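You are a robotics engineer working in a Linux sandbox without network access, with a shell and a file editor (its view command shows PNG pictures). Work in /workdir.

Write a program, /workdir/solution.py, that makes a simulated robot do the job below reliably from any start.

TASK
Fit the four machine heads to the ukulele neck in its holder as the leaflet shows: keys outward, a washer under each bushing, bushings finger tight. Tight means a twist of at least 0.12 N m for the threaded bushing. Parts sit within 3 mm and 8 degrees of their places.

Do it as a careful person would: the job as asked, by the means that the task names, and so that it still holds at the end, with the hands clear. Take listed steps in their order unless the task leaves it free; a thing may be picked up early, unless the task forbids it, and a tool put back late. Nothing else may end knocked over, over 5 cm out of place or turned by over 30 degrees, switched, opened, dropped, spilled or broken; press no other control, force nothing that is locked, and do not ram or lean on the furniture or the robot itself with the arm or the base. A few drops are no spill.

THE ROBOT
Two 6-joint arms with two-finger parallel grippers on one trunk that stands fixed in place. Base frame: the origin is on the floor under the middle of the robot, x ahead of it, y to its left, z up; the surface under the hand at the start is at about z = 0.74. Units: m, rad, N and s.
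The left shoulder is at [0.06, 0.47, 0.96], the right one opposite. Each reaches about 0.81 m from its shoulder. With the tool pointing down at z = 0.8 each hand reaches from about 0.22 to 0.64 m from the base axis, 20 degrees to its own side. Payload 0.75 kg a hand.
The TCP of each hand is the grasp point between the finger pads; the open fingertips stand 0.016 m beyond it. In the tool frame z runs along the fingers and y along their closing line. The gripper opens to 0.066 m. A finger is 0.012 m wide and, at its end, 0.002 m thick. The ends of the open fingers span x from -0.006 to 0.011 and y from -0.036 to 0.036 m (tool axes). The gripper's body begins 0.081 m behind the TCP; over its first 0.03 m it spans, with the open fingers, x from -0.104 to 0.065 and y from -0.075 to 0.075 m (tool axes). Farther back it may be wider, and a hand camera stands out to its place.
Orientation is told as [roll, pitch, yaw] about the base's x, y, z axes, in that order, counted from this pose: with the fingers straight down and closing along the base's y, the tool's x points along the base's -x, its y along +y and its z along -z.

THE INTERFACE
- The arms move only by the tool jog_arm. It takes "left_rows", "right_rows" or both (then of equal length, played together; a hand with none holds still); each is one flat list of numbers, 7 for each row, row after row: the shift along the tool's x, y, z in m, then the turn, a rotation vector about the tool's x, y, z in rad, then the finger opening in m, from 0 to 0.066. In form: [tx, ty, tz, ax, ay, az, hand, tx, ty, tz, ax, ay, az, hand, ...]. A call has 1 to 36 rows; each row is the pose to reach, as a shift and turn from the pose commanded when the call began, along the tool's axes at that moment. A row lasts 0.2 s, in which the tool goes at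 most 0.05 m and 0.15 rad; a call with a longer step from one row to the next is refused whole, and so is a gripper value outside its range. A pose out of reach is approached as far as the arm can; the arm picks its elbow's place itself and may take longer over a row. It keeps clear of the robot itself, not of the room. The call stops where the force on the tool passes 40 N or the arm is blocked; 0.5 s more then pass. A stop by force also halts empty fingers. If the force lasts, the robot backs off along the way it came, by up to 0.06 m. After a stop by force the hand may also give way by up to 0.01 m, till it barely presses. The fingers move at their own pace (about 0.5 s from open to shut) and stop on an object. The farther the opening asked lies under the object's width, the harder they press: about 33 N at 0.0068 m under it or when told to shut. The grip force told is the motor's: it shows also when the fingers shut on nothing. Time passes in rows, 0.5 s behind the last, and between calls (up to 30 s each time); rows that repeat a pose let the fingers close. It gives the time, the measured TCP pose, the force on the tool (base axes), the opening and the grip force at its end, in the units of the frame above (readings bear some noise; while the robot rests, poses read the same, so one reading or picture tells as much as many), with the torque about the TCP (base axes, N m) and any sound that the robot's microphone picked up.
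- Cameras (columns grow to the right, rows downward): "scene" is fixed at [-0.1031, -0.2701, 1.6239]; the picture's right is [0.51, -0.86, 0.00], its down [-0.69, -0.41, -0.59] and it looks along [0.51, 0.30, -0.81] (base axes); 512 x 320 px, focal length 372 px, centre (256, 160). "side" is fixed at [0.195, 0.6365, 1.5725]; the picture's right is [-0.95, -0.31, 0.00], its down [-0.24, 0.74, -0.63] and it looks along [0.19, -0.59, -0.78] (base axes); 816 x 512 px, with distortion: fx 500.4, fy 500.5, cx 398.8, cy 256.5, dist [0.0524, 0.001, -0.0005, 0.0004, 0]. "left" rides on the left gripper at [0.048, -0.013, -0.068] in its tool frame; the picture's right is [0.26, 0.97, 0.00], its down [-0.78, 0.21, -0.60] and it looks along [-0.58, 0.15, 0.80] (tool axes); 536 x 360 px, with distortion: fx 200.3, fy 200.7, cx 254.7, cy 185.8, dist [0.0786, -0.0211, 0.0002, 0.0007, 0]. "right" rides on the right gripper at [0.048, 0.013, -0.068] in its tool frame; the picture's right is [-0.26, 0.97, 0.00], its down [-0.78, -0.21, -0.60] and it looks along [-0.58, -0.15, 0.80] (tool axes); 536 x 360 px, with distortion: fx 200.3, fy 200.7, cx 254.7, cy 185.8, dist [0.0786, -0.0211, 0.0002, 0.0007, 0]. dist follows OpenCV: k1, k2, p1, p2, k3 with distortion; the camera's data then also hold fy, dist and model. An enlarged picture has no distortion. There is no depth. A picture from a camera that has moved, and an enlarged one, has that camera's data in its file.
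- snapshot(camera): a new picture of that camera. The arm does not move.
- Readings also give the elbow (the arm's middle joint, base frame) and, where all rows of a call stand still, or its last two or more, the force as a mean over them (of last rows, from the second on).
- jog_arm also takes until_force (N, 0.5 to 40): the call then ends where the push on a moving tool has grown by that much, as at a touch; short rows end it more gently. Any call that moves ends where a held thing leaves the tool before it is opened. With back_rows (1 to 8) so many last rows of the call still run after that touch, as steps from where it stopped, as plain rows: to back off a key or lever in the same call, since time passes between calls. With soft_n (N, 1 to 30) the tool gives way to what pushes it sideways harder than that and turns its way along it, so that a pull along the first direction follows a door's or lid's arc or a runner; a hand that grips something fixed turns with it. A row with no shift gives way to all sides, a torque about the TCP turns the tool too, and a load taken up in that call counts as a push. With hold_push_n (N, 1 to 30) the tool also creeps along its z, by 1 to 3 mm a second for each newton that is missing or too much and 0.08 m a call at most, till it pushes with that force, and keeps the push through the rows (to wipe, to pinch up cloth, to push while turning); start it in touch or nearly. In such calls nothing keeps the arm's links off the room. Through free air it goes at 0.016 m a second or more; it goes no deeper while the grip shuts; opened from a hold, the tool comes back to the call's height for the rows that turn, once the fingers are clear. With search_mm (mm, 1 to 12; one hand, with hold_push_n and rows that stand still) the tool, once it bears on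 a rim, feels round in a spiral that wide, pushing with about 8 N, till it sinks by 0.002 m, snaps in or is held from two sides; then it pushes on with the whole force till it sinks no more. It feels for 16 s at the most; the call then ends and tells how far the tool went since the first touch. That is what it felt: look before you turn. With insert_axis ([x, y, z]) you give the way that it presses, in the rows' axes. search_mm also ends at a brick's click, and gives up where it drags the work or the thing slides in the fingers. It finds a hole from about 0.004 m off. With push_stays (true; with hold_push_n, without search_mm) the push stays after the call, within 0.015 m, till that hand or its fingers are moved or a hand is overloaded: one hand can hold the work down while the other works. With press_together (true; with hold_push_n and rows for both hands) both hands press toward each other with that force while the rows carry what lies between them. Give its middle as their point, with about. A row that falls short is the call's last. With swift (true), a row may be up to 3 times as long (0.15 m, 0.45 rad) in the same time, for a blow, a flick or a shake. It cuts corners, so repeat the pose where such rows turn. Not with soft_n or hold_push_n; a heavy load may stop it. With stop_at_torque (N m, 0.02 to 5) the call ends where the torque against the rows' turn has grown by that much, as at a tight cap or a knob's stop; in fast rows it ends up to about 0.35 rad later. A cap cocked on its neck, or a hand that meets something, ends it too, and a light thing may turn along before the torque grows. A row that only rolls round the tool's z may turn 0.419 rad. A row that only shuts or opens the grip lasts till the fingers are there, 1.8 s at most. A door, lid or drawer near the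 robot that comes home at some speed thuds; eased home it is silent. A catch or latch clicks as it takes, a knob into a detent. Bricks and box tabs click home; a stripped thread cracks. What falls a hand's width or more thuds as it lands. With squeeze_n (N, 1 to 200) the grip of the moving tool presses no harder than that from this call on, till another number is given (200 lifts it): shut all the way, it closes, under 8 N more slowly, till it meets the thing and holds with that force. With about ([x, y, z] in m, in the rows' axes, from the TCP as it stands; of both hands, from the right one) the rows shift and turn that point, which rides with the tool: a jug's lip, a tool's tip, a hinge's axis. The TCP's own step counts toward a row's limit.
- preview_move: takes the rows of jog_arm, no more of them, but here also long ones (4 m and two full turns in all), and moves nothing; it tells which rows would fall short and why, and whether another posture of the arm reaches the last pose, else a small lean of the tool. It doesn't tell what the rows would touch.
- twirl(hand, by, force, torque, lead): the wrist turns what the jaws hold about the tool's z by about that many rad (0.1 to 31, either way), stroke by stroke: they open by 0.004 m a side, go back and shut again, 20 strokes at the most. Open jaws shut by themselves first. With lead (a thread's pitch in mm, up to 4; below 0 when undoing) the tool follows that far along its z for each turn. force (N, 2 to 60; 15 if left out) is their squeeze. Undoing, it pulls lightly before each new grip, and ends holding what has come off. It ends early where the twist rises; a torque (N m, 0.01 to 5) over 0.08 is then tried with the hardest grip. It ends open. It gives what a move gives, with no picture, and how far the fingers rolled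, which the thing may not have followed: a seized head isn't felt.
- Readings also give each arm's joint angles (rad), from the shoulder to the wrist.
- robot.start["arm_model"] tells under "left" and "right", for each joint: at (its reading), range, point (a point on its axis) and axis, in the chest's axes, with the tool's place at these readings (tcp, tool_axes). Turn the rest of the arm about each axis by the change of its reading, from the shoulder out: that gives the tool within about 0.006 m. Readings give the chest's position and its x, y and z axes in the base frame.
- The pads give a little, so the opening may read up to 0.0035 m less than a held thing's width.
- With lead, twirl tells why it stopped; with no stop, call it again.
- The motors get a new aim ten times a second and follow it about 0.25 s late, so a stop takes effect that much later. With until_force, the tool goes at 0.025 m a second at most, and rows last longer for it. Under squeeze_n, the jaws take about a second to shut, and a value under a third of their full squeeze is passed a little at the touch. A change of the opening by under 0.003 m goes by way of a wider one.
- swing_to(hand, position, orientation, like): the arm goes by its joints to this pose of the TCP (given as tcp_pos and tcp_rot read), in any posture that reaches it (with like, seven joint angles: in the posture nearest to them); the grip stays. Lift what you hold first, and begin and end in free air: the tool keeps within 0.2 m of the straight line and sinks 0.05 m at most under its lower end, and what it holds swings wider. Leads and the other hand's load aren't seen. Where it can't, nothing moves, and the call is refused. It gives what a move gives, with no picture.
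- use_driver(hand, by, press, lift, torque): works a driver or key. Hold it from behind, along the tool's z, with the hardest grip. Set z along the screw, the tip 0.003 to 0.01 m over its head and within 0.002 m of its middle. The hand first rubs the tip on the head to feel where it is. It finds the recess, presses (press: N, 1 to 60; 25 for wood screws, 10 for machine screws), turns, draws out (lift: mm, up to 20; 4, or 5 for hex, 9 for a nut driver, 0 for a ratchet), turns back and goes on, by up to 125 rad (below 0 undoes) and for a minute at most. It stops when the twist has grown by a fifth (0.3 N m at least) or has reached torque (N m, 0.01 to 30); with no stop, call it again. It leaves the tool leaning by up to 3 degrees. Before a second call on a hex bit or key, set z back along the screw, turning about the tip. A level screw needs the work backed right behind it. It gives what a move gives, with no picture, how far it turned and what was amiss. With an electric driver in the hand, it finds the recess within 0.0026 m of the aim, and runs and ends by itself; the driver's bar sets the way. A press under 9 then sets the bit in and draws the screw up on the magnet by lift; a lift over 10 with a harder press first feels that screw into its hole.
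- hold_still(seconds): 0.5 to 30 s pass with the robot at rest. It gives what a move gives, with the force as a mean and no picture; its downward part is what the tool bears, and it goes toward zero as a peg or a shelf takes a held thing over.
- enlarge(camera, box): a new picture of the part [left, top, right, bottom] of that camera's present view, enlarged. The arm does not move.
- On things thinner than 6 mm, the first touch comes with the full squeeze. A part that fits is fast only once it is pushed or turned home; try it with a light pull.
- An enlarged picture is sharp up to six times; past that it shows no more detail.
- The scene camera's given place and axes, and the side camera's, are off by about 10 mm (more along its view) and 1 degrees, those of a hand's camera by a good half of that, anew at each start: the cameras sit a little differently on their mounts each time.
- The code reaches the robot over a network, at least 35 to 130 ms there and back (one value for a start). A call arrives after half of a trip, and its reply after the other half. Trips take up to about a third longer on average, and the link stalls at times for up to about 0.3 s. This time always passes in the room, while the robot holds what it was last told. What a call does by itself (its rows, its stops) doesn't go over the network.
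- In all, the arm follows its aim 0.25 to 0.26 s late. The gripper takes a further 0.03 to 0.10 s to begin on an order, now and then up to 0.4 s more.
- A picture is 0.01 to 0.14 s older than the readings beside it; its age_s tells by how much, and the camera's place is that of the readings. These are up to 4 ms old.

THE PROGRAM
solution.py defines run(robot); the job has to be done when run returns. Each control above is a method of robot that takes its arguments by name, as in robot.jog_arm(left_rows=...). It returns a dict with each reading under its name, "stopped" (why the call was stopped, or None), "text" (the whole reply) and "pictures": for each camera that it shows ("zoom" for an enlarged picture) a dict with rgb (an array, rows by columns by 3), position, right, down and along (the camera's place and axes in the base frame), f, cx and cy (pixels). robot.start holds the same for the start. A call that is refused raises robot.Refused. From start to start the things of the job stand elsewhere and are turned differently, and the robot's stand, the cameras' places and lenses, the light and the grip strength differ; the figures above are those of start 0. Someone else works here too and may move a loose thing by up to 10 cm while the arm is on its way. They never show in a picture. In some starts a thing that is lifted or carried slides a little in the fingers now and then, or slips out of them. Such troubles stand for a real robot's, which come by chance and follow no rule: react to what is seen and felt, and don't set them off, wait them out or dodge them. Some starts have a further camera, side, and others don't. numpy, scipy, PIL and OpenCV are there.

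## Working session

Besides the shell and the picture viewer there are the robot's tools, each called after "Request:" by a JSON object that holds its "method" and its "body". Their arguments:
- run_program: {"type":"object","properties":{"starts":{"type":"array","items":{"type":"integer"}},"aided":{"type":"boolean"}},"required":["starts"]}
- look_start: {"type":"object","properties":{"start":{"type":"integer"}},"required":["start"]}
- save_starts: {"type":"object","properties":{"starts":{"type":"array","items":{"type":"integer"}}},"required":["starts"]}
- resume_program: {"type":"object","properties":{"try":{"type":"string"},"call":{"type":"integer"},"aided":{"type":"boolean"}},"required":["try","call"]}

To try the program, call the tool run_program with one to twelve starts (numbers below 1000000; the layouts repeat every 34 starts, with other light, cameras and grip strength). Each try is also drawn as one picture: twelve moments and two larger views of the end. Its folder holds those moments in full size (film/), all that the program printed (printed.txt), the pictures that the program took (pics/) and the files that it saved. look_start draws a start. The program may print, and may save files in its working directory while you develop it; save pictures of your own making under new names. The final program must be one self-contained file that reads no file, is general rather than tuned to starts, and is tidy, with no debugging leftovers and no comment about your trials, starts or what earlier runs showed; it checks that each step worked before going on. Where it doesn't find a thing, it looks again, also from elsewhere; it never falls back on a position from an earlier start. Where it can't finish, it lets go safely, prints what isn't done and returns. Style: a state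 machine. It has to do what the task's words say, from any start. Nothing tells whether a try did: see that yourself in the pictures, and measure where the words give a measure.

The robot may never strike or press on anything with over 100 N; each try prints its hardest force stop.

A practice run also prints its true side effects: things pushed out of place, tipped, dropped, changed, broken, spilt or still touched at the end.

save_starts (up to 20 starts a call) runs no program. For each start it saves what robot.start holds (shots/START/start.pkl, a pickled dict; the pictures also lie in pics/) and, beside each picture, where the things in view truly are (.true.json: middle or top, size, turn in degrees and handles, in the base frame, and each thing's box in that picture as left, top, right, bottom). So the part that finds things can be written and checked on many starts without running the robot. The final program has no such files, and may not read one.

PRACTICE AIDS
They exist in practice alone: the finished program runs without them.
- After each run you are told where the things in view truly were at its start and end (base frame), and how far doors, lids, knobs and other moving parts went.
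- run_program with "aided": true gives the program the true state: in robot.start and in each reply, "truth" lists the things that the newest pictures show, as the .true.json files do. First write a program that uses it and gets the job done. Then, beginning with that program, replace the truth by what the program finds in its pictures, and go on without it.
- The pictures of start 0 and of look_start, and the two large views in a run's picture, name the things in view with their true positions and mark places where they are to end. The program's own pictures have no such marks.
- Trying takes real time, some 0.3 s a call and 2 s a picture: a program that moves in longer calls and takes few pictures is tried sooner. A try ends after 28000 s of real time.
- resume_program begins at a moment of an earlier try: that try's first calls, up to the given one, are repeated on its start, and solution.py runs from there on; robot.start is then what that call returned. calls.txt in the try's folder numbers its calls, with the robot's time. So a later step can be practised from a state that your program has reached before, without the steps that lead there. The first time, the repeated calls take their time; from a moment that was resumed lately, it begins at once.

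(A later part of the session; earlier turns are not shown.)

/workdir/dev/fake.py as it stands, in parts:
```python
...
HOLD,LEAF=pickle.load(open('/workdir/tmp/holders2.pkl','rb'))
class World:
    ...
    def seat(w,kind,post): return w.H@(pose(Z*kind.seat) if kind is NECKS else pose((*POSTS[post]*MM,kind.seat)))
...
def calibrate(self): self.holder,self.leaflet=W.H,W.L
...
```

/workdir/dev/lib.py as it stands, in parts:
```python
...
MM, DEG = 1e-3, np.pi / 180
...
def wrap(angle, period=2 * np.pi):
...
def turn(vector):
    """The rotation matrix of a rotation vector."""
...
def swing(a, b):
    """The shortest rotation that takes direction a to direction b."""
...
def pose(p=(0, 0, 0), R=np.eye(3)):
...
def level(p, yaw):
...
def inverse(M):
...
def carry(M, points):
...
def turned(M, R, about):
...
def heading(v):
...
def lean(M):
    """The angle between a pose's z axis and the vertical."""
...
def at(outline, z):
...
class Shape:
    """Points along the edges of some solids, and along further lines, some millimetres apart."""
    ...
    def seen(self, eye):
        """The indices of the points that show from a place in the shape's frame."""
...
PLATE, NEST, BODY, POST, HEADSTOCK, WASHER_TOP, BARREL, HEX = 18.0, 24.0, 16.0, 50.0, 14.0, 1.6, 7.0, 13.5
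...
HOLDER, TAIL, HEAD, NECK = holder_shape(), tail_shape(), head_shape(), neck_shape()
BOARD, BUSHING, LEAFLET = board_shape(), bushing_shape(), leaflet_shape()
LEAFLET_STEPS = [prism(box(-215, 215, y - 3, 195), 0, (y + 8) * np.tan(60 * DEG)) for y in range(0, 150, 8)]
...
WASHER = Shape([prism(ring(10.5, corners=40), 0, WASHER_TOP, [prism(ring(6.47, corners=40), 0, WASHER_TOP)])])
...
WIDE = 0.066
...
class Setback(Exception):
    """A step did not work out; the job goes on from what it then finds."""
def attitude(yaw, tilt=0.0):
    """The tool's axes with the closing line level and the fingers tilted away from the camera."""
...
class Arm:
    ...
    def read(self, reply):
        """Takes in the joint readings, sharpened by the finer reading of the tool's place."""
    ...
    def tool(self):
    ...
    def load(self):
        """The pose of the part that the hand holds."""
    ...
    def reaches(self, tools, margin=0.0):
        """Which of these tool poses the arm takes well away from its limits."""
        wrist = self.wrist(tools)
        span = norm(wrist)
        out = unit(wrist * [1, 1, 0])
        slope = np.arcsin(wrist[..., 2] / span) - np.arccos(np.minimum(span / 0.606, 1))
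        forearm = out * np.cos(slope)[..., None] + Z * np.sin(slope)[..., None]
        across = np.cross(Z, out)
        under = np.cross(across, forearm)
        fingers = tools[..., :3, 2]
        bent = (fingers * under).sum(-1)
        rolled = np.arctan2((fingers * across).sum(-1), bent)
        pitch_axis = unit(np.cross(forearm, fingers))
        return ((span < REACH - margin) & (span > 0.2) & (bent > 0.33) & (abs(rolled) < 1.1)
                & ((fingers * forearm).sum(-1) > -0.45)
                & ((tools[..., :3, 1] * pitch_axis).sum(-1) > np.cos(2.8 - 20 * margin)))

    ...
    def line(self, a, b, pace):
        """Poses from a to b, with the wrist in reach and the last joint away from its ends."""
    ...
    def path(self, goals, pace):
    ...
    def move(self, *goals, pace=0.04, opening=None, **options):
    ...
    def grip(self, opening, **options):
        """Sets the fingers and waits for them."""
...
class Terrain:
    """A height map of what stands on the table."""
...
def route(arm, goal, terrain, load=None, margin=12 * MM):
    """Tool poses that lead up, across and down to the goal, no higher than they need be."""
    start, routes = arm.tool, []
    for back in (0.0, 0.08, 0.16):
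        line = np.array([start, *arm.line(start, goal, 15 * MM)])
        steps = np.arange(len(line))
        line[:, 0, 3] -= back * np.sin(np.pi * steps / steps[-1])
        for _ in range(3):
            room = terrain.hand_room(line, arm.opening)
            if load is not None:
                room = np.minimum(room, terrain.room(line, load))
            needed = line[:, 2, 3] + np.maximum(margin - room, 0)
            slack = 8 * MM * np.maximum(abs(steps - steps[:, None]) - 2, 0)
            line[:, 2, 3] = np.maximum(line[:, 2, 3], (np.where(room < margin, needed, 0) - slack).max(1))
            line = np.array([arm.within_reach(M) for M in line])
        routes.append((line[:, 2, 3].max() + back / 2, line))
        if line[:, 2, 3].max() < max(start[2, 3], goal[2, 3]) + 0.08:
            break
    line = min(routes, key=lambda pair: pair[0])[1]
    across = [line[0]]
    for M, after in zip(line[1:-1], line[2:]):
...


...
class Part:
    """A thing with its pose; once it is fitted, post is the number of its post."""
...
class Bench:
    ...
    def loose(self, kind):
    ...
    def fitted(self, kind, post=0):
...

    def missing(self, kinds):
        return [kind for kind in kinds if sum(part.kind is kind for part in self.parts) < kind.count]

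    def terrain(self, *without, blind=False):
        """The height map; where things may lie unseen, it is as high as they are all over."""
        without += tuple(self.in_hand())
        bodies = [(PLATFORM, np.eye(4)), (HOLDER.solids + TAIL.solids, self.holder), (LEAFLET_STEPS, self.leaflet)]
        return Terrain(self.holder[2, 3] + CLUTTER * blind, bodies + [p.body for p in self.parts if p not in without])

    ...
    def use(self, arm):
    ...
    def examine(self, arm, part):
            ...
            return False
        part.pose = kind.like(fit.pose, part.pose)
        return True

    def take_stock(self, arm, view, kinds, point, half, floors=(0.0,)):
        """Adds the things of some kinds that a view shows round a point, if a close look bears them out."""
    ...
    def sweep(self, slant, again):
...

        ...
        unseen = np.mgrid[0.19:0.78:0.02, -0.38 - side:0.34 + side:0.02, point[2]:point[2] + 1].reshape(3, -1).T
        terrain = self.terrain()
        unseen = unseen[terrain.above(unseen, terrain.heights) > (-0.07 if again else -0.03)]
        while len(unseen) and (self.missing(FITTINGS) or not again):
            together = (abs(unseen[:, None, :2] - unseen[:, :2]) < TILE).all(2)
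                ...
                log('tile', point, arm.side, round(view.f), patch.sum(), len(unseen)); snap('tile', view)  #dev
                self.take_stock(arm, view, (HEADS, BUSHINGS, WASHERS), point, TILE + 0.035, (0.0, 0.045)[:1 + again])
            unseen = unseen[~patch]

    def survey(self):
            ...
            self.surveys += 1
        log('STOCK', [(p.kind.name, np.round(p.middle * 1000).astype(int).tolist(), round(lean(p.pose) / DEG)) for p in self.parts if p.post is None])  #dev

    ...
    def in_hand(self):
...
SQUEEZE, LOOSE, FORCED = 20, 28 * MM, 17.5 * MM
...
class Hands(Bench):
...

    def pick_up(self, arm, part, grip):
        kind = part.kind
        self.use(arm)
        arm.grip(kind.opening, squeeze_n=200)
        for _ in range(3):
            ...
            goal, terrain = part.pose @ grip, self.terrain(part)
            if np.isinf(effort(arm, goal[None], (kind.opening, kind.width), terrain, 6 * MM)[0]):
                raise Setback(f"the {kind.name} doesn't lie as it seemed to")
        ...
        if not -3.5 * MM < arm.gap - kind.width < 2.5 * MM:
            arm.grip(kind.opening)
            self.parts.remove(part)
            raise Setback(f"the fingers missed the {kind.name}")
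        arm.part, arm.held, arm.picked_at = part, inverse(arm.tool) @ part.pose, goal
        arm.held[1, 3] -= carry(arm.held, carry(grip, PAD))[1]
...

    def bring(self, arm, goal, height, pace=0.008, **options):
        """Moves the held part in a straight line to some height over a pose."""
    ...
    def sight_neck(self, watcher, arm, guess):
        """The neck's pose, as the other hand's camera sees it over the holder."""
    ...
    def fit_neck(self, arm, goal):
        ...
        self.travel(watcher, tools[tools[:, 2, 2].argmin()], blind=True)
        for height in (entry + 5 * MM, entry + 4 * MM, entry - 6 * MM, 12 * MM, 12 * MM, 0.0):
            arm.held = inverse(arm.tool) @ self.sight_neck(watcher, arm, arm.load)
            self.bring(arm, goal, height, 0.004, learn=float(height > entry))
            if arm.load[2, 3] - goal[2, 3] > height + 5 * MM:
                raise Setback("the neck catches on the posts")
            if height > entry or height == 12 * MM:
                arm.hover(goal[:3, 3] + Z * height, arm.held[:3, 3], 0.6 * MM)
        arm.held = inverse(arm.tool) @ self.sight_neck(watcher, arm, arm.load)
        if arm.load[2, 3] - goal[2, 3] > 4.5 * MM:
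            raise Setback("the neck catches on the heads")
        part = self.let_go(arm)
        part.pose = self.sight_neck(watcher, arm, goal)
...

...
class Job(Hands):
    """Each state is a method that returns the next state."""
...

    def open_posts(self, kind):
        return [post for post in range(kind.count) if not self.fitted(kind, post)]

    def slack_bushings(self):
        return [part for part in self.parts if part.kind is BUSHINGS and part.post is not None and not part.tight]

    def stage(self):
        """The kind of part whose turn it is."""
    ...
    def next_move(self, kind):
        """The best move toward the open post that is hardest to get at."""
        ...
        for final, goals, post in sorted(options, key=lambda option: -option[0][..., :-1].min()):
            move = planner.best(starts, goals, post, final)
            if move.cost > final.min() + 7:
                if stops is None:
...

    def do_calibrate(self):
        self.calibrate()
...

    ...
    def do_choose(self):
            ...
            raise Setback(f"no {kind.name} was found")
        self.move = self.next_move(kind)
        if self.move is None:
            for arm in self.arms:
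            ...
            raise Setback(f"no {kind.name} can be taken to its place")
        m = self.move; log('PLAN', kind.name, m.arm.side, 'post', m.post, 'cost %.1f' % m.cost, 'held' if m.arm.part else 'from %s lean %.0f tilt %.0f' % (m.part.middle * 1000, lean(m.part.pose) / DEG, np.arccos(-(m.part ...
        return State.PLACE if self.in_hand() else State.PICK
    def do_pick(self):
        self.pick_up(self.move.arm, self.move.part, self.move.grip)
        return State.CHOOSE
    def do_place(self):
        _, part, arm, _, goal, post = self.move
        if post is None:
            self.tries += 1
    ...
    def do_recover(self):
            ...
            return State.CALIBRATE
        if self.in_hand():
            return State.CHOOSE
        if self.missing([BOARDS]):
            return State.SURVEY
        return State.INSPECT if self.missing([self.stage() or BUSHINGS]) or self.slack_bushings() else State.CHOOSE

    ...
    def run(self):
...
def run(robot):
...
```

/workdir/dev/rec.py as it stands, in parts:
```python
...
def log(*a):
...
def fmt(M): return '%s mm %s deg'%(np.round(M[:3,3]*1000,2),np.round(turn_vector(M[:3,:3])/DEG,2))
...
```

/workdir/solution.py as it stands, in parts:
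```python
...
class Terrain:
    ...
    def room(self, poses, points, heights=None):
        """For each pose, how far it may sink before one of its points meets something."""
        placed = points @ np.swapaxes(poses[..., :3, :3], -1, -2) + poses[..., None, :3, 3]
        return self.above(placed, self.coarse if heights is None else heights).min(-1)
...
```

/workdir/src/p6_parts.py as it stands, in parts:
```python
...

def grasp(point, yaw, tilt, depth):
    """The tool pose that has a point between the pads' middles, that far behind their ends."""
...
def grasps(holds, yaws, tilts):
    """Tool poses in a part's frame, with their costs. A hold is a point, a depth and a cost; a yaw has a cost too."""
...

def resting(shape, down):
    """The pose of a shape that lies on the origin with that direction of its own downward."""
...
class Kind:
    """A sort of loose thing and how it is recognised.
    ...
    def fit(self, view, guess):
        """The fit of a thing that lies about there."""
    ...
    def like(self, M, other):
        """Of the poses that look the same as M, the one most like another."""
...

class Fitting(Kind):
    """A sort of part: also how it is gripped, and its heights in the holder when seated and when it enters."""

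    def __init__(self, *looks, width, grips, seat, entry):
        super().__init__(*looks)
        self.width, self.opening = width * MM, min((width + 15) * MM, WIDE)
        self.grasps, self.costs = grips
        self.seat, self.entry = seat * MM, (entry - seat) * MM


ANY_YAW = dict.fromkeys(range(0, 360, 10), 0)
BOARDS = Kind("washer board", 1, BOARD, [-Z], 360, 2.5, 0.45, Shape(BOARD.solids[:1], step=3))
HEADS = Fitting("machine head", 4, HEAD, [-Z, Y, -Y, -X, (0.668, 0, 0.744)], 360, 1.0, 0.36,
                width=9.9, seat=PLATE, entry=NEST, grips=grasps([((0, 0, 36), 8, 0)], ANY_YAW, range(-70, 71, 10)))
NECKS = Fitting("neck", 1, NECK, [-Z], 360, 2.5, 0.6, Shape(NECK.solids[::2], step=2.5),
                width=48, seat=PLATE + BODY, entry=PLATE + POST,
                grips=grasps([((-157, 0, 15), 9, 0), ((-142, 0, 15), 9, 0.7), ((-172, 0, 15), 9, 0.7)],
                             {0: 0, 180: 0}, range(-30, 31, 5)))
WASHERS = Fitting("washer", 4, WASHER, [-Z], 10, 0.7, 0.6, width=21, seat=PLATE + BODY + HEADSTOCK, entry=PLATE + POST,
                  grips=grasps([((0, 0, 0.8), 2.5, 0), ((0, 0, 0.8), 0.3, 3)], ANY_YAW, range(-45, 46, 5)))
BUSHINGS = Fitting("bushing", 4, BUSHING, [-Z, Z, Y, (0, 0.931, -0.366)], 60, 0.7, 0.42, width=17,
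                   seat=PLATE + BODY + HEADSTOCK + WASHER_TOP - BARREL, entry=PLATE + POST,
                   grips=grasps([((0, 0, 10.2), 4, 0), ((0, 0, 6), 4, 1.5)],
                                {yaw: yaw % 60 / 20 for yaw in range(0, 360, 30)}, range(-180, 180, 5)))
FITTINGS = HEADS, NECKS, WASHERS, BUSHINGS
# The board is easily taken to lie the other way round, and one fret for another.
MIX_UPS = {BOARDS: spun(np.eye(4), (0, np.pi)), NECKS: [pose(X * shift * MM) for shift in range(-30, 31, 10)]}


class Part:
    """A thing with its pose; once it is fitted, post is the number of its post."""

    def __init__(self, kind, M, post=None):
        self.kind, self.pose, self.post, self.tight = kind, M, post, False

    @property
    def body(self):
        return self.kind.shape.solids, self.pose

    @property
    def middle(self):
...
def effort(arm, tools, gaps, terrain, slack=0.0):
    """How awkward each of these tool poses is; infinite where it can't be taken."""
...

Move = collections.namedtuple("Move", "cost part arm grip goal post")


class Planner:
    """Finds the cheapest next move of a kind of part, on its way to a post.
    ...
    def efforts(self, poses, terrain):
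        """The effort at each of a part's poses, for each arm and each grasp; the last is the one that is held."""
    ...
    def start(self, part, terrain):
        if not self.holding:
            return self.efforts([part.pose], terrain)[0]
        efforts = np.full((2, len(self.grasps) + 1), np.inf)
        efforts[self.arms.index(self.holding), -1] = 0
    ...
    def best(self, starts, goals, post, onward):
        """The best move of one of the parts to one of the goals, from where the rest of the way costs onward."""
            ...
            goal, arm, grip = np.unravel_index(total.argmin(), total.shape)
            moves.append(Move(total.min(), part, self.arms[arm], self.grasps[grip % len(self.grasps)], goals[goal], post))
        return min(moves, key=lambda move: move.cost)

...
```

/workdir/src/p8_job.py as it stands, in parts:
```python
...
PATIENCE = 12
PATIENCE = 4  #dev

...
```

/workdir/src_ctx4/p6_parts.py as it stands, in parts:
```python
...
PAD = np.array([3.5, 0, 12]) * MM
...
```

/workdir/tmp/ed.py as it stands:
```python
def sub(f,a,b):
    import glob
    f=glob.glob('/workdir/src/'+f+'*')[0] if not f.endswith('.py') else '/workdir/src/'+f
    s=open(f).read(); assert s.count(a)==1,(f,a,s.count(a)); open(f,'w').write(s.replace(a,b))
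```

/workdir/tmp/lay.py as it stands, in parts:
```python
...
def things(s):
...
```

View /workdir/tmp/m.png

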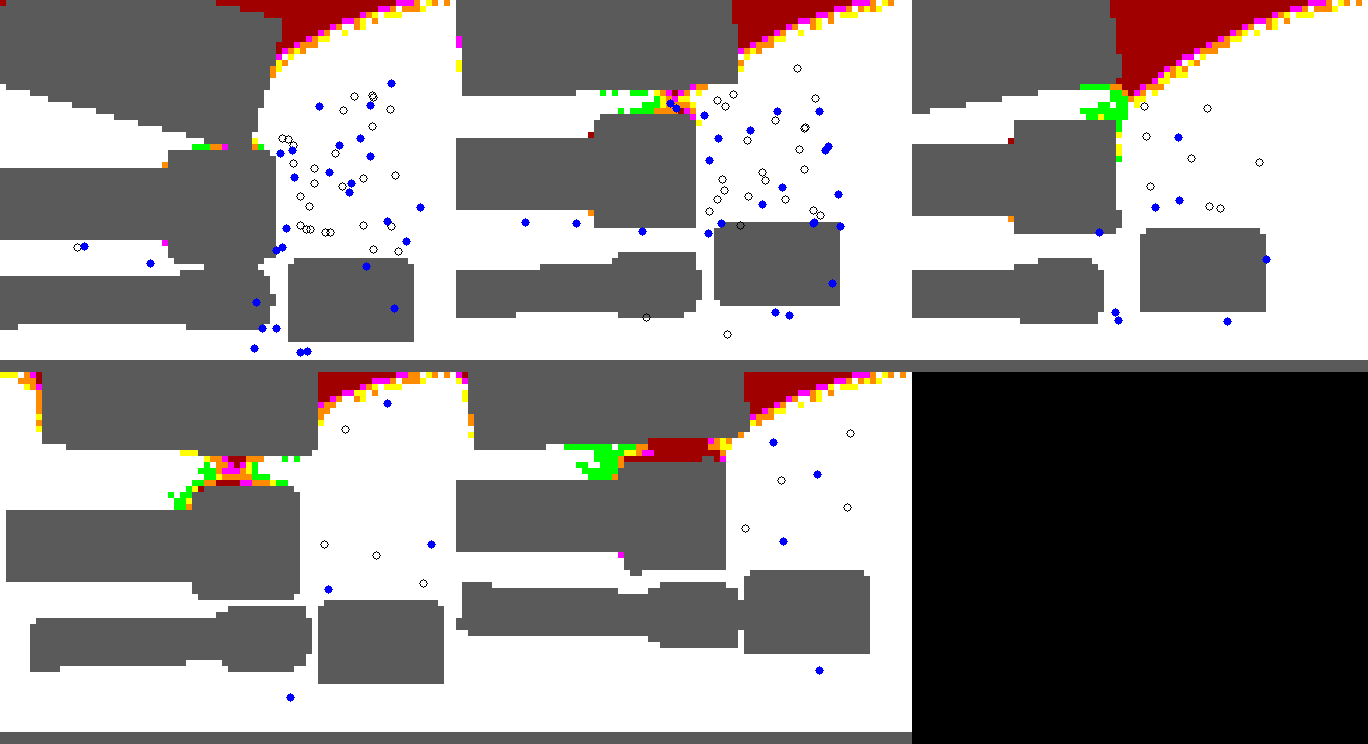

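```bash
cd /workdir && rm -rf src_ctx7 && cp -r src src_ctx7 && cat > tmp/e.py <<'EOF'
exec(open('/workdir/tmp/ed.py').read())
# parts
sub('p6','''    """A sort of part: also how it is gripped, and its heights in the holder when seated and when it enters."""

    def __init__(self, *looks, width, grips, seat, entry):
        super().__init__(*looks)
        self.width, self.opening = width * MM, min((width + 15) * MM, WIDE)
        self.grasps, self.costs = grips
        self.seat, self.entry = seat * MM, (entry - seat) * MM
''','''    """A sort of part: also how it is gripped, and its heights in the holder when seated and when it enters."""

    def __init__(self, *looks, width, seat, entry, holds, yaws, tilts, spare_holds=()):
        super().__init__(*looks)
        self.width, self.opening, self.narrow = width * MM, min((width + 15) * MM, WIDE), (width + 9) * MM
        self.seat, self.entry = seat * MM, (entry - seat) * MM
        self.grasps, self.costs = grasps(holds, yaws, tilts)
        self.all_holds, self.tilts = [*holds, *spare_holds], tilts

    @functools.cached_property
    def keen_grasps(self):
        """Many more grasps than the usual ones, for a part that is hard to get at."""
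        return grasps(self.all_holds, dict.fromkeys(range(0, 360, 5), 0), np.arange(self.tilts[0], self.tilts[-1], 2.5))
''')
s=open('/workdir/src/p6_parts.py').read()
a=s.index('HEADS = Fitting'); b=s.index('FITTINGS = ')
s=s[:a]+'''HEADS = Fitting("machine head", 4, HEAD, [-Z, Y, -Y, -X, (0.668, 0, 0.744)], 360, 1.0, 0.36,
                width=9.9, seat=PLATE, entry=NEST,
                holds=[((0, 0, 36), 8, 0)], yaws=ANY_YAW, tilts=range(-70, 71, 10))
NECKS = Fitting("neck", 1, NECK, [-Z], 360, 2.5, 0.6, Shape(NECK.solids[::2], step=2.5),
                width=48, seat=PLATE + BODY, entry=PLATE + POST,
                holds=[((-157, 0, 15), 9, 0), ((-142, 0, 15), 9, 0.7), ((-172, 0, 15), 9, 0.7)],
                yaws={0: 0, 180: 0}, tilts=range(-30, 31, 5))
WASHERS = Fitting("washer", 4, WASHER, [-Z], 10, 0.7, 0.6,
                  width=21, seat=PLATE + BODY + HEADSTOCK, entry=PLATE + POST,
                  holds=[((0, 0, 0.8), 2.5, 0), ((0, 0, 0.8), 0.3, 3)], yaws=ANY_YAW, tilts=range(-45, 46, 5))
BUSHINGS = Fitting("bushing", 4, BUSHING, [-Z, Z, Y, (0, 0.931, -0.366)], 60, 0.7, 0.42,
                   width=17, seat=PLATE + BODY + HEADSTOCK + WASHER_TOP - BARREL, entry=PLATE + POST,
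                   holds=[((0, 0, 10.2), 4, 0), ((0, 0, 6), 4, 1.5)], spare_holds=[((0, 0, 12), 3, 0.5)],
                   yaws={yaw: yaw % 60 / 20 for yaw in range(0, 360, 30)}, tilts=range(-180, 180, 5))
'''+s[b:]
open('/workdir/src/p6_parts.py','w').write(s)
sub('p6','''    """A thing with its pose; once it is fitted, post is the number of its post."""

    def __init__(self, kind, M, post=None):
        self.kind, self.pose, self.post, self.tight = kind, M, post, False
''','''    """A thing with its pose; once it is fitted, post is the number of its post. A doubtful one was barely seen."""

    def __init__(self, kind, M, post=None):
        self.kind, self.pose, self.post = kind, M, post
        self.tight = self.doubtful = False
''')
sub('p6','''            return self.efforts([part.pose], terrain)[0]
''','''            return self.efforts([part.pose], terrain)[0] + 6 * part.doubtful
''')
sub('p6','''Move = collections.namedtuple("Move", "cost part arm grip goal post")
''','''Move = collections.namedtuple("Move", "cost part arm grip opening goal post", defaults=(None, None))
''')
sub('p6','''            moves.append(Move(total.min(), part, self.arms[arm], self.grasps[grip % len(self.grasps)], goals[goal], post))
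''','''            grip = self.grasps[grip % len(self.grasps)]
            moves.append(Move(total.min(), part, self.arms[arm], grip, self.kind.opening, goals[goal], post))
''')
# bench
sub('p7','''    def missing(self, kinds):
        return [kind for kind in kinds if sum(part.kind is kind for part in self.parts) < kind.count]
''','''    def open_posts(self, kind):
        return [post for post in range(kind.count) if not self.fitted(kind, post)]

    def missing(self, kinds, sure=False):
        return [kind for kind in kinds
                if sum(part.kind is kind and not (sure and part.doubtful) for part in self.parts) < kind.count]
''')
sub('p8','''    def open_posts(self, kind):
        return [post for post in range(kind.count) if not self.fitted(kind, post)]

''','')
sub('p7','''        part.pose = kind.like(fit.pose, part.pose)
        return True''','''        part.pose, part.doubtful = kind.like(fit.pose, part.pose), fit.merit < kind.least + 0.09
        return True''')
sub('p7','''(self.missing(FITTINGS) or not again)''','''(self.missing(kinds, sure=True) or not again)''')
sub('p7','''        terrain = self.terrain()
        unseen = unseen[''','''        terrain, kinds = self.terrain(), [kind for kind in (HEADS, BUSHINGS, WASHERS) if self.open_posts(kind)]
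        unseen = unseen[''')
sub('p7','''self.take_stock(arm, view, (HEADS, BUSHINGS, WASHERS), point''','''self.take_stock(arm, view, kinds, point''')
sub('p7','''round(lean(p.pose) / DEG)) for p in self.parts if p.post is None''','''round(lean(p.pose) / DEG), '?' * int(p.doubtful)) for p in self.parts if p.post is None''')
# arm
sub('p4','(bent > 0.33)','(bent > 0.3 + 10 * margin)')
sub('p5','''        routes.append((line[:, 2, 3].max() + back / 2, line))
''','''        routes.append((line[:, 2, 3].max() + back / 2 + (not arm.reaches(line, -0.018).all()), line))
''')
# hands
sub('p8','''    def pick_up(self, arm, part, grip):
        kind = part.kind
        self.use(arm)
        arm.grip(kind.opening, squeeze_n=200)''','''    def pick_up(self, arm, part, grip, opening):
        kind = part.kind
        self.use(arm)
        arm.grip(opening, squeeze_n=200)''')
sub('p8','''(kind.opening, kind.width), terrain, 6 * MM)[0]):''','''(opening, kind.width), terrain, 7 * MM)[0]):''')
sub('p8','''            arm.grip(kind.opening)
            self.parts.remove(part)
            raise Setback(f"the fingers missed the {kind.name}")
''','''            arm.grip(opening)
            self.parts.remove(part)
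            raise Setback(f"the fingers missed the {kind.name}")
        if kind is BUSHINGS and arm.gap < FORCED:
            # The fingers have turned two flats of the hexagon toward themselves.
            part.pose = part.pose @ level((0, 0, 0), wrap(heading(arm.tool[:3, 1] @ part.pose[:3, :3]) - 90 * DEG, kind.period))
        part.doubtful = False
''')
sub('p8','''        for height in (entry + 5 * MM, entry + 4 * MM, entry - 6 * MM, 12 * MM, 12 * MM, 0.0):
            arm.held = inverse(arm.tool) @ self.sight_neck(watcher, arm, arm.load)
            self.bring(arm, goal, height, 0.004, learn=float(height > entry))
            if arm.load[2, 3] - goal[2, 3] > height + 5 * MM:
                raise Setback("the neck catches on the posts")
            if height > entry or height == 12 * MM:
                arm.hover(goal[:3, 3] + Z * height, arm.held[:3, 3], 0.6 * MM)
        arm.held = inverse(arm.tool) @ self.sight_neck(watcher, arm, arm.load)
        if arm.load[2, 3] - goal[2, 3] > 4.5 * MM:
            raise Setback("the neck catches on the heads")
''','''
        def lower(height, hover):
            """Takes the neck to a height over its seat, and returns by how much it is seen to stay above that."""
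            self.bring(arm, goal, height, 0.004, learn=float(height > entry))
            if hover and arm.load[2, 3] - goal[2, 3] < height + 5 * MM:
                arm.hover(goal[:3, 3] + Z * height, arm.held[:3, 3], 0.6 * MM)
            arm.held = inverse(arm.tool) @ self.sight_neck(watcher, arm, arm.load)
            return arm.load[2, 3] - goal[2, 3] - height

        arm.held = inverse(arm.tool) @ self.sight_neck(watcher, arm, arm.load)
        for height, hover in ((entry + 5 * MM, True), (entry + 4 * MM, True), (entry - 6 * MM, False), (12 * MM, True)):
            if lower(height, hover) > 5 * MM and height < entry:
                raise Setback("the neck catches on the posts")
        for _ in range(4):
            lower(11 * MM, True)
            if lower(0.0, False) < 4.5 * MM:
                break
        else:
            raise Setback("the neck catches on the heads")
''')
# job
sub('p8','''            move = planner.best(starts, goals, post, final)
''','''            move = planner.best(starts, goals, post, final + (0 if kind is self.stage() else np.inf))
''')
sub('p8','''    def do_calibrate(self):''','''    def stranded(self):
        """The bushings that no hand could grip once the heads and the neck are in the way."""
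        if self.fitted(NECKS):
            return []
        planner = Planner(self.arms, BUSHINGS, 0)
        terrain = self.terrain(*(part for part in self.parts if part.kind is not BOARDS), more=[
            (kind.shape.solids, self.seat(kind, post)) for kind in (HEADS, NECKS) for post in range(kind.count)])
        return [part for part in self.loose(BUSHINGS) if not part.doubtful and np.isinf(planner.start(part, terrain).min())]

    def keen_move(self, parts):
        """The best grasp of one of some parts that are hard to get at, with the fingers just wide enough."""
        moves = []
        for part, arm in itertools.product([part for part in parts if part.kind.small], self.arms):
            kind, (grips, costs) = part.kind, part.kind.keen_grasps
            costs = costs + effort(arm, part.pose @ grips, (kind.narrow, kind.width), self.terrain(part), 4 * MM)
            costs += 0.1 * self.setbacks * np.random.default_rng(self.setbacks).random(len(costs))
            moves.append(Move(costs.min(), part, arm, grips[costs.argmin()], kind.narrow))
        return min((move for move in moves if np.isfinite(move.cost)), key=lambda move: move.cost, default=None)

    def do_calibrate(self):''')
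sub('p8','''        self.move = self.next_move(kind)
        if self.move is None:''','''        if self.in_hand():
            self.move = self.next_move(self.in_hand()[0].kind)
        else:
            self.move = self.keen_move(self.stranded()) or self.next_move(kind) or self.keen_move(self.loose(kind))
        if self.move is None:''')
sub('p8','''log('PLAN', kind.name, m.arm.side''','''log('PLAN', m.part.kind.name, m.arm.side''')
sub('p8',''' 'to', m.goal[:3, 3] * 1000, 'lean %.0f' % (lean(m.goal) / DEG))''',''' 'KEEN' if m.goal is None else 'to %s lean %.0f' % (m.goal[:3, 3] * 1000, lean(m.goal) / DEG))''')
sub('p8','''self.move.part, self.move.grip)''','''self.move.part, self.move.grip, self.move.opening)''')
sub('p8','''        _, part, arm, _, goal, post = self.move
''','''        _, part, arm, _, _, goal, post = self.move
''')
sub('p7','''    def terrain(self, *without, blind=False):''','''    def terrain(self, *without, blind=False, more=()):''')
sub('p7','''(LEAFLET_STEPS, self.leaflet)]
        return Terrain(''','''(LEAFLET_STEPS, self.leaflet), *more]
        return Terrain(''')
EOF
python3 tmp/e.py && python3 build.py dev && nproc && (for s in 17 19 0 3; do python3 dev/fake.py $s > tmp/f$s.out 2>&1 & done; wait; cat tmp/f17.out tmp/f19.out tmp/f0.out tmp/f3.out); grep -h "PLAN\|SETBACK\|HIT" tmp/fake17.txt | head -12;  grep -h "PLAN\|SETBACK\|HIT" tmp/fake19.txt | head -8
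```

```text
2
== 17
Done: all parts are fitted and the bushings are tight.
   calls 936 pics 205 sim 1633 cpu 38 fitted 13 tight 4 relays 4 maxcost 7.9 spanner [('l', '25'), ('l', '14'), ('l', '14'), ('l', '5')] hits {}
== 19
Done: all parts are fitted and the bushings are tight.
   calls 933 pics 205 sim 1627 cpu 37 fitted 13 tight 4 relays 4 maxcost 10.0 spanner [('l', '25'), ('l', '14'), ('l', '14'), ('l', '5')] hits {}
== 0
Done: all parts are fitted and the bushings are tight.
   calls 877 pics 192 sim 1548 cpu 29 fitted 13 tight 4 relays 0 maxcost 4.0 spanner [('r', '20'), ('l', '14'), ('r', '14'), ('l', '5')] hits {}
== 3
Done: all parts are fitted and the bushings are tight.
   calls 914 pics 198 sim 1642 cpu 38 fitted 13 tight 4 relays 2 maxcost 16.3 spanner [('l', '14'), ('l', '10'), ('l', '5'), ('l', '0')] hits {}
[61] PLAN bushing left post None cost 3.4 from [614.11  18.04 746.72] lean 0 tilt 40 KEEN
[69] PLAN bushing left post None cost 7.9 held to [390.   -24.09 740.  ] lean 0
[76] PLAN machine head left post 0 cost 4.1 from [ 467.87 -101.94  765.18] lean 0 tilt 30 to [530.  43. 758.] lean 0
[83] PLAN machine head left post 0 cost 2.1 held to [530.  43. 758.] lean 0
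[91] PLAN machine head right post 1 cost 3.5 from [ 631.04 -214.18  765.12] lean 0 tilt 30 to [484.  43. 758.] lean 0
[99] PLAN machine head right post 1 cost 2.5 held to [484.  43. 758.] lean 0
[107] PLAN machine head right post None cost 5.6 from [ 444.98 -210.13  765.11] lean 0 tilt 0 to [250.   -27.29 740.  ] lean 0
[114] PLAN machine head right post None cost 5.4 held to [250.   -27.29 740.  ] lean 0
[122] PLAN machine head left post 2 cost 1.2 from [250.   -44.09 765.  ] lean 0 tilt 10 to [530.  97. 758.] lean 0
[130] PLAN machine head left post 2 cost 0.9 held to [530.  97. 758.] lean 0
[138] PLAN machine head right post None cost 6.1 from [ 561.04 -100.07  764.88] lean 0 tilt 20 to [264.55 -52.49 740.  ] lean 0
[146] PLAN machine head right post None cost 5.2 held to [264.55 -52.49 740.  ] lean 0
[60] PLAN bushing left post None cost 2.6 from [622.05  27.97 746.65] lean 0 tilt 38 KEEN
[67] PLAN bushing left post None cost 7.6 held to [330.   -48.06 740.  ] lean 0
[74] PLAN machine head right post 0 cost 6.0 from [ 583.09 -198.07  765.05] lean 0 tilt 40 to [526.74  40.19 758.  ] lean 0
[82] PLAN machine head right post 0 cost 4.0 held to [526.74  40.19 758.  ] lean 0
[90] PLAN machine head right post 1 cost 3.4 from [419.88 -89.05 764.88] lean 0 tilt 30 to [480.74  40.56 758.  ] lean 0
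[97] PLAN machine head right post 1 cost 2.3 held to [480.74  40.56 758.  ] lean 0
[105] PLAN machine head right post None cost 7.3 from [ 506.85 -125.89  764.99] lean 0 tilt 0 to [405.45 -99.66 740.  ] lean 0
[112] PLAN machine head right post None cost 10.0 held to [ 411.6  -133.51  740.  ] lean 0
```

```bash
cd /workdir && (python3 dev/fake.py -d 1 1 2 4 5 7 > tmp/fa.out 2>&1 & python3 dev/fake.py -d 2 8 9 10 12 16 > tmp/fb.out 2>&1; wait); cat tmp/fa.out tmp/fb.out | cut -c1-250
```

```text
== 1
Done: all parts are fitted and the bushings are tight.
   calls 964 pics 211 sim 1665 cpu 34 fitted 13 tight 4 relays 5 maxcost 8.1 spanner [('l', '25'), ('l', '14'), ('l', '14'), ('l', '5')] hits {}
== 2
Place: slipped out.
Done: all parts are fitted and the bushings are tight.
   calls 946 pics 227 sim 1656 cpu 29 fitted 13 tight 4 relays 0 maxcost 4.1 spanner [('r', '20'), ('l', '14'), ('r', '10'), ('l', '5')] hits {}
== 4
Place: slipped out.
Place: the machine head doesn't sit right.
Place: slipped out.
Done: all parts are fitted and the bushings are tight.
   calls 1113 pics 288 sim 1916 cpu 50 fitted 13 tight 4 relays 4 maxcost 36.3 spanner [('l', '14'), ('l', '5'), ('l', '5'), ('l', '0')] hits {}
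== 5
Place: the washer has turned in the fingers.
Done: all parts are fitted and the bushings are tight.
   calls 953 pics 210 sim 2102 cpu 42 fitted 13 tight 4 relays 4 maxcost 15.4 spanner [('r', '45'), ('r', '35'), ('l', '35'), ('l', '25')] hits {}
== 7
Done: all parts are fitted and the bushings are tight.
   calls 938 pics 206 sim 1612 cpu 35 fitted 13 tight 4 relays 4 maxcost 6.9 spanner [('l', '5'), ('l', '0'), ('l', '0'), ('l', '0')] hits {}
== 8
Place: the machine head has turned in the fingers.
Place: slipped out.
Done: all parts are fitted and the bushings are tight.
   calls 1027 pics 246 sim 1787 cpu 39 fitted 13 tight 4 relays 4 maxcost 12.9 spanner [('l', '25'), ('l', '14'), ('l', '14'), ('l', '5')] hits {341: np.float64(-1.8), 342: np.float64(-1.8)}
== 9
Done: all parts are fitted and the bushings are tight.
   calls 962 pics 210 sim 1670 cpu 38 fitted 13 tight 4 relays 5 maxcost 7.2 spanner [('l', '25'), ('l', '14'), ('l', '14'), ('l', '5')] hits {}
== 10
Choose: no neck can be taken to its place.
Choose: no neck can be taken to its place.
Choose: no neck can be taken to its place.
Choose: no neck can be taken to its place.
Choose: no neck can be taken to its place.
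Not done - neck: 1 not fitted; washer: 4 not fitted; bushing: 4 not fitted.
   calls 133 pics 54 sim 183 cpu 5 fitted 4 tight 0 relays 0 maxcost 5.3 spanner [] hits {}
== 12
Place: the machine head has turned in the fingers.
Done: all parts are fitted and the bushings are tight.
   calls 956 pics 212 sim 1637 cpu 37 fitted 13 tight 4 relays 4 maxcost 14.3 spanner [('l', '10'), ('l', '5'), ('l', '5'), ('l', '0')] hits {}
== 16
Place: the bushing has turned in the fingers.
Done: all parts are fitted and the bushings are tight.
   calls 882 pics 195 sim 1696 cpu 27 fitted 13 tight 4 relays 0 maxcost 6.4 spanner [('l', '35'), ('r', '25'), ('l', '25'), ('r', '14')] hits {}
```

```bash
cd /workdir && cat > tmp/t10.py <<'EOF'
import sys; sys.argv=sys.argv[:1]
__name__='x'
exec(open('/workdir/dev/fake.py').read())
for s in range(20):
    W=_rec=World(s,0); J=Job(W); J.calibrate(); J.parts=[Part(p.kind,p.pose) for p in W.P if p.kind is not HEADS]+[Part(HEADS,J.seat(HEADS,k),k) for k in range(4)]
    p=J.loose(NECKS)[0]; pl=Planner(J.arms,NECKS,0)
    a=pl.start(p,J.terrain(p)); b=pl.efforts([J.seat(NECKS,0)],J.terrain(p))[0]
    print(s,fmt(p.pose),'start',np.isfinite(a).sum(1),'goal',np.isfinite(b).sum(1),'both',np.isfinite(a+b).sum(1),(a+2*b).min().round(1),'leaflet',fmt(W.L), s in LEAF)
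EOF
python3 tmp/t10.py; python3 -c "
import sys; sys.path[:0]=['/workdir/tmp']
from lay import things
for t in things(10): print({k:v for k,v in t.items() if k!='box'}) if t['name'] in ('leaflet','ukulele neck') or 'neck' in t['name'] else 0"
```

```text
0 [296.72  13.02 740.  ] mm [  0.   0. -89.] deg start [56  6] goal [78  0] both [56  0] 0.3 leaflet [617.11 187.62 740.  ] mm [   0.      0.   -105.13] deg True
1 [313.99  84.16 740.  ] mm [  0.   0. -97.] deg start [66  0] goal [78  0] both [66  0] 0.5 leaflet [677. 177. 740.] mm [  0.   0. -90.] deg False
2 [306.09  31.37 740.  ] mm [  0.   0. -80.] deg start [39  1] goal [78  0] both [39  0] 0.3 leaflet [608.42 158.6  740.  ] mm [  0.     0.   -91.48] deg True
3 [286.01 117.16 740.  ] mm [  0.   0. -83.] deg start [39  0] goal [78  0] both [39  0] 0.4 leaflet [645.64  87.26 740.  ] mm [  0.     0.   -98.93] deg True
4 [284.6  109.92 740.  ] mm [  0.   0. -99.] deg start [63  0] goal [78  0] both [63  0] 0.4 leaflet [614.66 238.05 740.  ] mm [   0.      0.   -104.62] deg True
5 [387.56 -12.9  740.  ] mm [  0.   0. -92.] deg start [75  0] goal [48  0] both [45  0] 0.8 leaflet [694.54 127.44 740.  ] mm [  0.     0.   -86.62] deg True
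6 [271.28  26.02 740.  ] mm [  0.   0. -91.] deg start [51  4] goal [78  0] both [51  0] 0.3 leaflet [615.76  94.35 740.  ] mm [   0.      0.   -102.83] deg True
7 [276.84 170.21 740.  ] mm [  0.   0. -93.] deg start [54  0] goal [78  0] both [54  0] 0.5 leaflet [612.39 158.44 740.  ] mm [  0.     0.   -95.55] deg True
8 [316.4   73.59 740.  ] mm [  0.   0. -95.] deg start [66  0] goal [78  0] both [66  0] 0.4 leaflet [688.48  87.1  740.  ] mm [  0.     0.   -86.81] deg True
9 [340.  57. 740.] mm [  0.   0. -90.] deg start [65  0] goal [78  0] both [65  0] 0.4 leaflet [633.32 154.7  740.  ] mm [  0.     0.   -91.09] deg True
10 [250.44   4.1  740.  ] mm [  0.   0. -88.] deg start [0 0] goal [78  0] both [0 0] inf leaflet [634.05 142.93 740.  ] mm [  0.   0. -88.] deg False
11 [239.23 -18.13 740.  ] mm [   0.    0. -101.] deg start [58  9] goal [78  0] both [58  0] 0.3 leaflet [630.01 145.46 740.  ] mm [  0.   0. -89.] deg False
12 [306. 144. 740.] mm [  0.   0. -90.] deg start [54  0] goal [78  0] both [54  0] 0.5 leaflet [643.   263.46 740.  ] mm [  0.     0.   -80.73] deg True
13 [299.28  -2.98 740.  ] mm [  0.   0. -91.] deg start [61 10] goal [78  0] both [61  0] 0.3 leaflet [580.48 167.54 740.  ] mm [  0.     0.   -87.15] deg True
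14 [310.88  65.38 740.  ] mm [  0.   0. -86.] deg start [51  0] goal [78  0] both [51  0] 0.3 leaflet [655.21 106.14 740.  ] mm [  0.   0. -94.] deg False
15 [355.16 102.21 740.  ] mm [  0.   0. -87.] deg start [60  0] goal [78  0] both [60  0] 0.4 leaflet [715.26  99.08 740.  ] mm [  0.     0.   -89.89] deg True
16 [352.44 -53.9  740.  ] mm [  0.   0. -88.] deg start [69 19] goal [54  0] both [45  0] 0.4 leaflet [679.49  88.96 740.  ] mm [  0.     0.   -92.67] deg True
17 [321.16  56.21 740.  ] mm [  0.   0. -87.] deg start [60  0] goal [78  0] both [60  0] 0.4 leaflet [660.12 145.39 740.  ] mm [  0.   0. -87.] deg False
18 [352.71 141.52 740.  ] mm [  0.   0. -82.] deg start [55  0] goal [78  0] both [55  0] 0.5 leaflet [650.07 163.34 740.  ] mm [  0.     0.   -87.82] deg True
19 [310.12  47.38 740.  ] mm [  0.   0. -94.] deg start [63  0] goal [78  0] both [63  0] 0.4 leaflet [675.96  73.56 740.  ] mm [  0.     0.   -90.28] deg True
{'name': 'bass ukulele neck', 'centre': [0.245, 0.16, 0.754], 'size': [0.446, 0.082, 0.028], 'yaw': -88.0, 'tilt': 0, 'foot_top_z': [0.74, 0.768]}
{'name': 'leaflet', 'centre': [0.722, 0.146, 0.873], 'size': [0.42, 0.193, 0.265], 'yaw': -88.0, 'tilt': 0, 'foot_top_z': [0.74, 1.005]}
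```

```bash
cd /workdir && cat > tmp/e.py <<'EOF'
exec(open('/workdir/tmp/ed.py').read())
s=open('/workdir/src/p6_parts.py').read()
a=s.index('def grasp(point'); b=s.index('def resting')
s=s[:a]+'''def grasp(point, yaw, tilt, depth, roll=0.0):
    """The tool pose that has a point between the pads' middles, that far behind their ends."""
    R = attitude(yaw, tilt) @ turn(X * roll)
    return pose(np.array(point) * MM - R @ np.array([3.5, 0, 16 - depth]) * MM, R)


def grasps(holds, yaws, tilts, rolls=(0,)):
    """Tool poses in a part's frame, with their costs. A hold is a point, a depth and a cost; a yaw has a cost too."""
    choices = list(itertools.product(holds, yaws.items(), tilts, rolls))
    return (np.array([grasp(point, yaw * DEG, tilt * DEG, depth, roll * DEG)
                      for (point, depth, _), (yaw, _), tilt, roll in choices]),
            np.array([hold[2] + yaw[1] for hold, yaw, _, _ in choices], float))


'''+s[b:]
a=s.index('class Fitting'); b=s.index('FITTINGS = ')
s=s[:a]+'''class Fitting(Kind):
    """A sort of part: also how it is gripped, and its heights in the holder when seated and when it enters.

    ways are the arguments of grasps(), and keen are those that differ for a part that is hard to get at.
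    flats are the headings of the faces that the fingers turn toward themselves as they shut.
    """

    def __init__(self, *looks, width, seat, entry, keen, flats=(), **ways):
        super().__init__(*looks)
        self.width, self.opening, self.narrow = width * MM, min((width + 15) * MM, WIDE), (width + 9) * MM
        self.seat, self.entry = seat * MM, (entry - seat) * MM
        self.flats = [turn(Z * angle * DEG) @ X for angle in flats]
        self.grasps, self.costs = grasps(**ways)
        self.keen_ways = {**ways, **keen}

    @functools.cached_property
    def keen_grasps(self):
        return grasps(**self.keen_ways)


def any_yaw(step):
    return dict.fromkeys(range(0, 360, step), 0)


BOARDS = Kind("washer board", 1, BOARD, [-Z], 360, 2.5, 0.45, Shape(BOARD.solids[:1], step=3))
HEADS = Fitting("machine head", 4, HEAD, [-Z, Y, -Y, -X, (0.668, 0, 0.744)], 360, 1.0, 0.36,
                width=9.9, seat=PLATE, entry=NEST,
                holds=[((0, 0, 36), 8, 0)], yaws=any_yaw(10), tilts=range(-70, 71, 10),
                keen=dict(yaws=any_yaw(5), tilts=range(-70, 71, 2)))
NECKS = Fitting("neck", 1, NECK, [-Z], 360, 2.5, 0.6, Shape(NECK.solids[::2], step=2.5),
                width=48, seat=PLATE + BODY, entry=PLATE + POST, flats=(90, 270),
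                holds=[((-157, 0, 15), 9, 0), ((-142, 0, 15), 9, 0.7), ((-172, 0, 15), 9, 0.7)],
                yaws={0: 0, 180: 0}, tilts=range(-30, 31, 5), keen=dict(rolls=np.arange(-11, 12, 2)))
WASHERS = Fitting("washer", 4, WASHER, [-Z], 10, 0.7, 0.6,
                  width=21, seat=PLATE + BODY + HEADSTOCK, entry=PLATE + POST,
                  holds=[((0, 0, 0.8), 2.5, 0), ((0, 0, 0.8), 0.3, 3)], yaws=any_yaw(10), tilts=range(-45, 46, 5),
                  keen=dict(yaws=any_yaw(5), tilts=range(-50, 51, 2)))
BUSHINGS = Fitting("bushing", 4, BUSHING, [-Z, Z, Y, (0, 0.931, -0.366)], 60, 0.7, 0.42,
                   width=17, seat=PLATE + BODY + HEADSTOCK + WASHER_TOP - BARREL, entry=PLATE + POST,
                   flats=range(30, 360, 60), holds=[((0, 0, 10.2), 4, 0), ((0, 0, 6), 4, 1.5)],
                   yaws={yaw: yaw % 60 / 20 for yaw in range(0, 360, 30)}, tilts=range(-180, 180, 5),
                   keen=dict(holds=[((0, 0, 10.2), 4, 0), ((0, 0, 6), 4, 1.5), ((0, 0, 12), 3, 0.5)],
                             yaws=any_yaw(5), tilts=np.arange(-180, 180, 2.5)))
'''+s[b:]
open('/workdir/src/p6_parts.py','w').write(s)
sub('p8','''        if kind is BUSHINGS and arm.gap < FORCED:
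            # The fingers have turned two flats of the hexagon toward themselves.
            part.pose = part.pose @ level((0, 0, 0), wrap(heading(arm.tool[:3, 1] @ part.pose[:3, :3]) - 90 * DEG, kind.period))
        part.doubtful = False
''','''        if kind.flats and arm.gap < kind.width + 0.5 * MM:
            closing = arm.tool[:3, 1]
            flat = max((part.pose[:3, :3] @ flat for flat in kind.flats), key=closing.dot)
            part.pose = turned(part.pose, swing(flat, closing), carry(goal, PAD))
        part.doubtful = False
''')
sub('p8','''itertools.product([part for part in parts if part.kind.small], self.arms)''','''itertools.product(parts, self.arms)''')
EOF
python3 tmp/e.py && python3 build.py dev && (for s in 10 17; do python3 dev/fake.py $s > tmp/f$s.out 2>&1 & done; wait; cat tmp/f10.out tmp/f17.out); grep -h -A6 "PLAN neck" tmp/fake10.txt | cut -c1-200 | head -30
```

```text
== 10
Done: all parts are fitted and the bushings are tight.
   calls 885 pics 193 sim 1543 cpu 29 fitted 13 tight 4 relays 0 maxcost 5.3 spanner [('r', '20'), ('l', '14'), ('r', '14'), ('l', '5')] hits {}
== 17
Done: all parts are fitted and the bushings are tight.
   calls 936 pics 205 sim 1633 cpu 40 fitted 13 tight 4 relays 4 maxcost 7.9 spanner [('l', '25'), ('l', '14'), ('l', '14'), ('l', '5')] hits {}
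[128] PLAN neck left post None cost 0.6 from [244.93 158.73 753.61] lean 0 tilt 3 KEEN
[128] STATE PICK time 175.20000000000005 cpu 5
[131] examine neck merit 0.80 len 1145 lean 0 [244.93 158.73 753.61] [0.06 0.21 0.21] mm [0. 0. 0.] deg 
[132]   hover [-0.04 -0.03  0.  ]
[133] gap 0.047 [-0.02 -0.04  0.  ] mm [-0.    0.    0.01] deg
[135] inhand neck merit 0.80 0.047 [-0.    0.68 -0.02] mm [3.   0.   0.01] deg
[135] STATE CHOOSE time 183.80000000000004 cpu 6
[135] PLAN neck left post 0 cost 1.3 held to [456.  19. 774.] lean 0
[135] STATE PLACE time 183.80000000000004 cpu 6
[138] inhand neck merit 0.80 0.047 [ 0.16 -0.23 -0.09] mm [-0. -0. -0.] deg
[141] neck 0.80 holder 0.80 off [ 0.04 -0.3  44.15] mm [-0.  0. -0.] deg from guess [-0.13 -0.07  0.23] mm [-0.  0. -0.] deg
[142]   hover [ 0.01  0.02 -0.02]
[143] neck 0.80 holder 0.80 off [ 0.19  0.07 38.83] mm [ 0.    0.01 -0.  ] deg from guess [ 0.21  0.06 -0.16] mm [ 0.  0. -0.] deg
[144]   hover [ 0.01  0.03 -0.02]
```

```bash
cd /workdir && df -h . | tail -1; du -sh runs runs/032_start0 runs/032_start0/rec.pkl runs/032_start0/pics; free -g | head -2; sed -i 's/^PATIENCE = 4  #dev/PATIENCE = 7  #dev/' src/p8_job.py && python3 build.py dev
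```

```text
/dev/vda        252G  5.2G   76G   7% /
3.2G	runs
               total        used        free      shared  buff/cache   available
Mem:               3           0           3           0           0           3
```

```bash
cd /workdir && ls runs/032_start0 | head -5; du -sh runs/032_start0/ runs/032_start0/rec.pkl; /usr/bin/time -v python3 dev/fake.py 3 2>&1 | grep -i "maximum resident\|calls" || python3 - <<'EOF'
import resource,subprocess
subprocess.run('cd /workdir && python3 dev/fake.py 3',shell=True); print(resource.getrusage(resource.RUSAGE_CHILDREN).ru_maxrss/1024,'MB')
EOF
```

```text
calls.txt
film
film.png
log.txt
pics
144M	runs/032_start0/
== 3
Done: all parts are fitted and the bushings are tight.
   calls 914 pics 198 sim 1642 cpu 40 fitted 13 tight 4 relays 2 maxcost 16.3 spanner [('l', '14'), ('l', '10'), ('l', '5'), ('l', '0')] hits {}
479.9453125 MB
```

```bash
cd /workdir && cat > tmp/e.py <<'EOF'
exec(open('/workdir/tmp/ed.py').read())
sub('p5','''        placed = points @''','''        if len(poses) > 200:
            return np.concatenate([self.room(some, points, heights) for some in np.array_split(poses, len(poses) // 100)])
        placed = points @''')
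EOF
python3 tmp/e.py && python3 build.py dev && python3 - <<'EOF'
import resource,subprocess
subprocess.run('cd /workdir && python3 dev/fake.py 3',shell=True); print(resource.getrusage(resource.RUSAGE_CHILDREN).ru_maxrss/1024,'MB')
subprocess.run('cd /workdir && /bin/true',shell=True)
EOF
python3 -c "
import resource,runpy,time
t=time.time(); runpy.run_path('/workdir/solution.py'); print(resource.getrusage(resource.RUSAGE_SELF).ru_maxrss/1024,'MB',time.time()-t)"
```

```text
== 3
Done: all parts are fitted and the bushings are tight.
   calls 914 pics 198 sim 1642 cpu 37 fitted 13 tight 4 relays 2 maxcost 16.3 spanner [('l', '14'), ('l', '10'), ('l', '5'), ('l', '0')] hits {}
155.79296875 MB
50.15625 MB 0.24827194213867188
```

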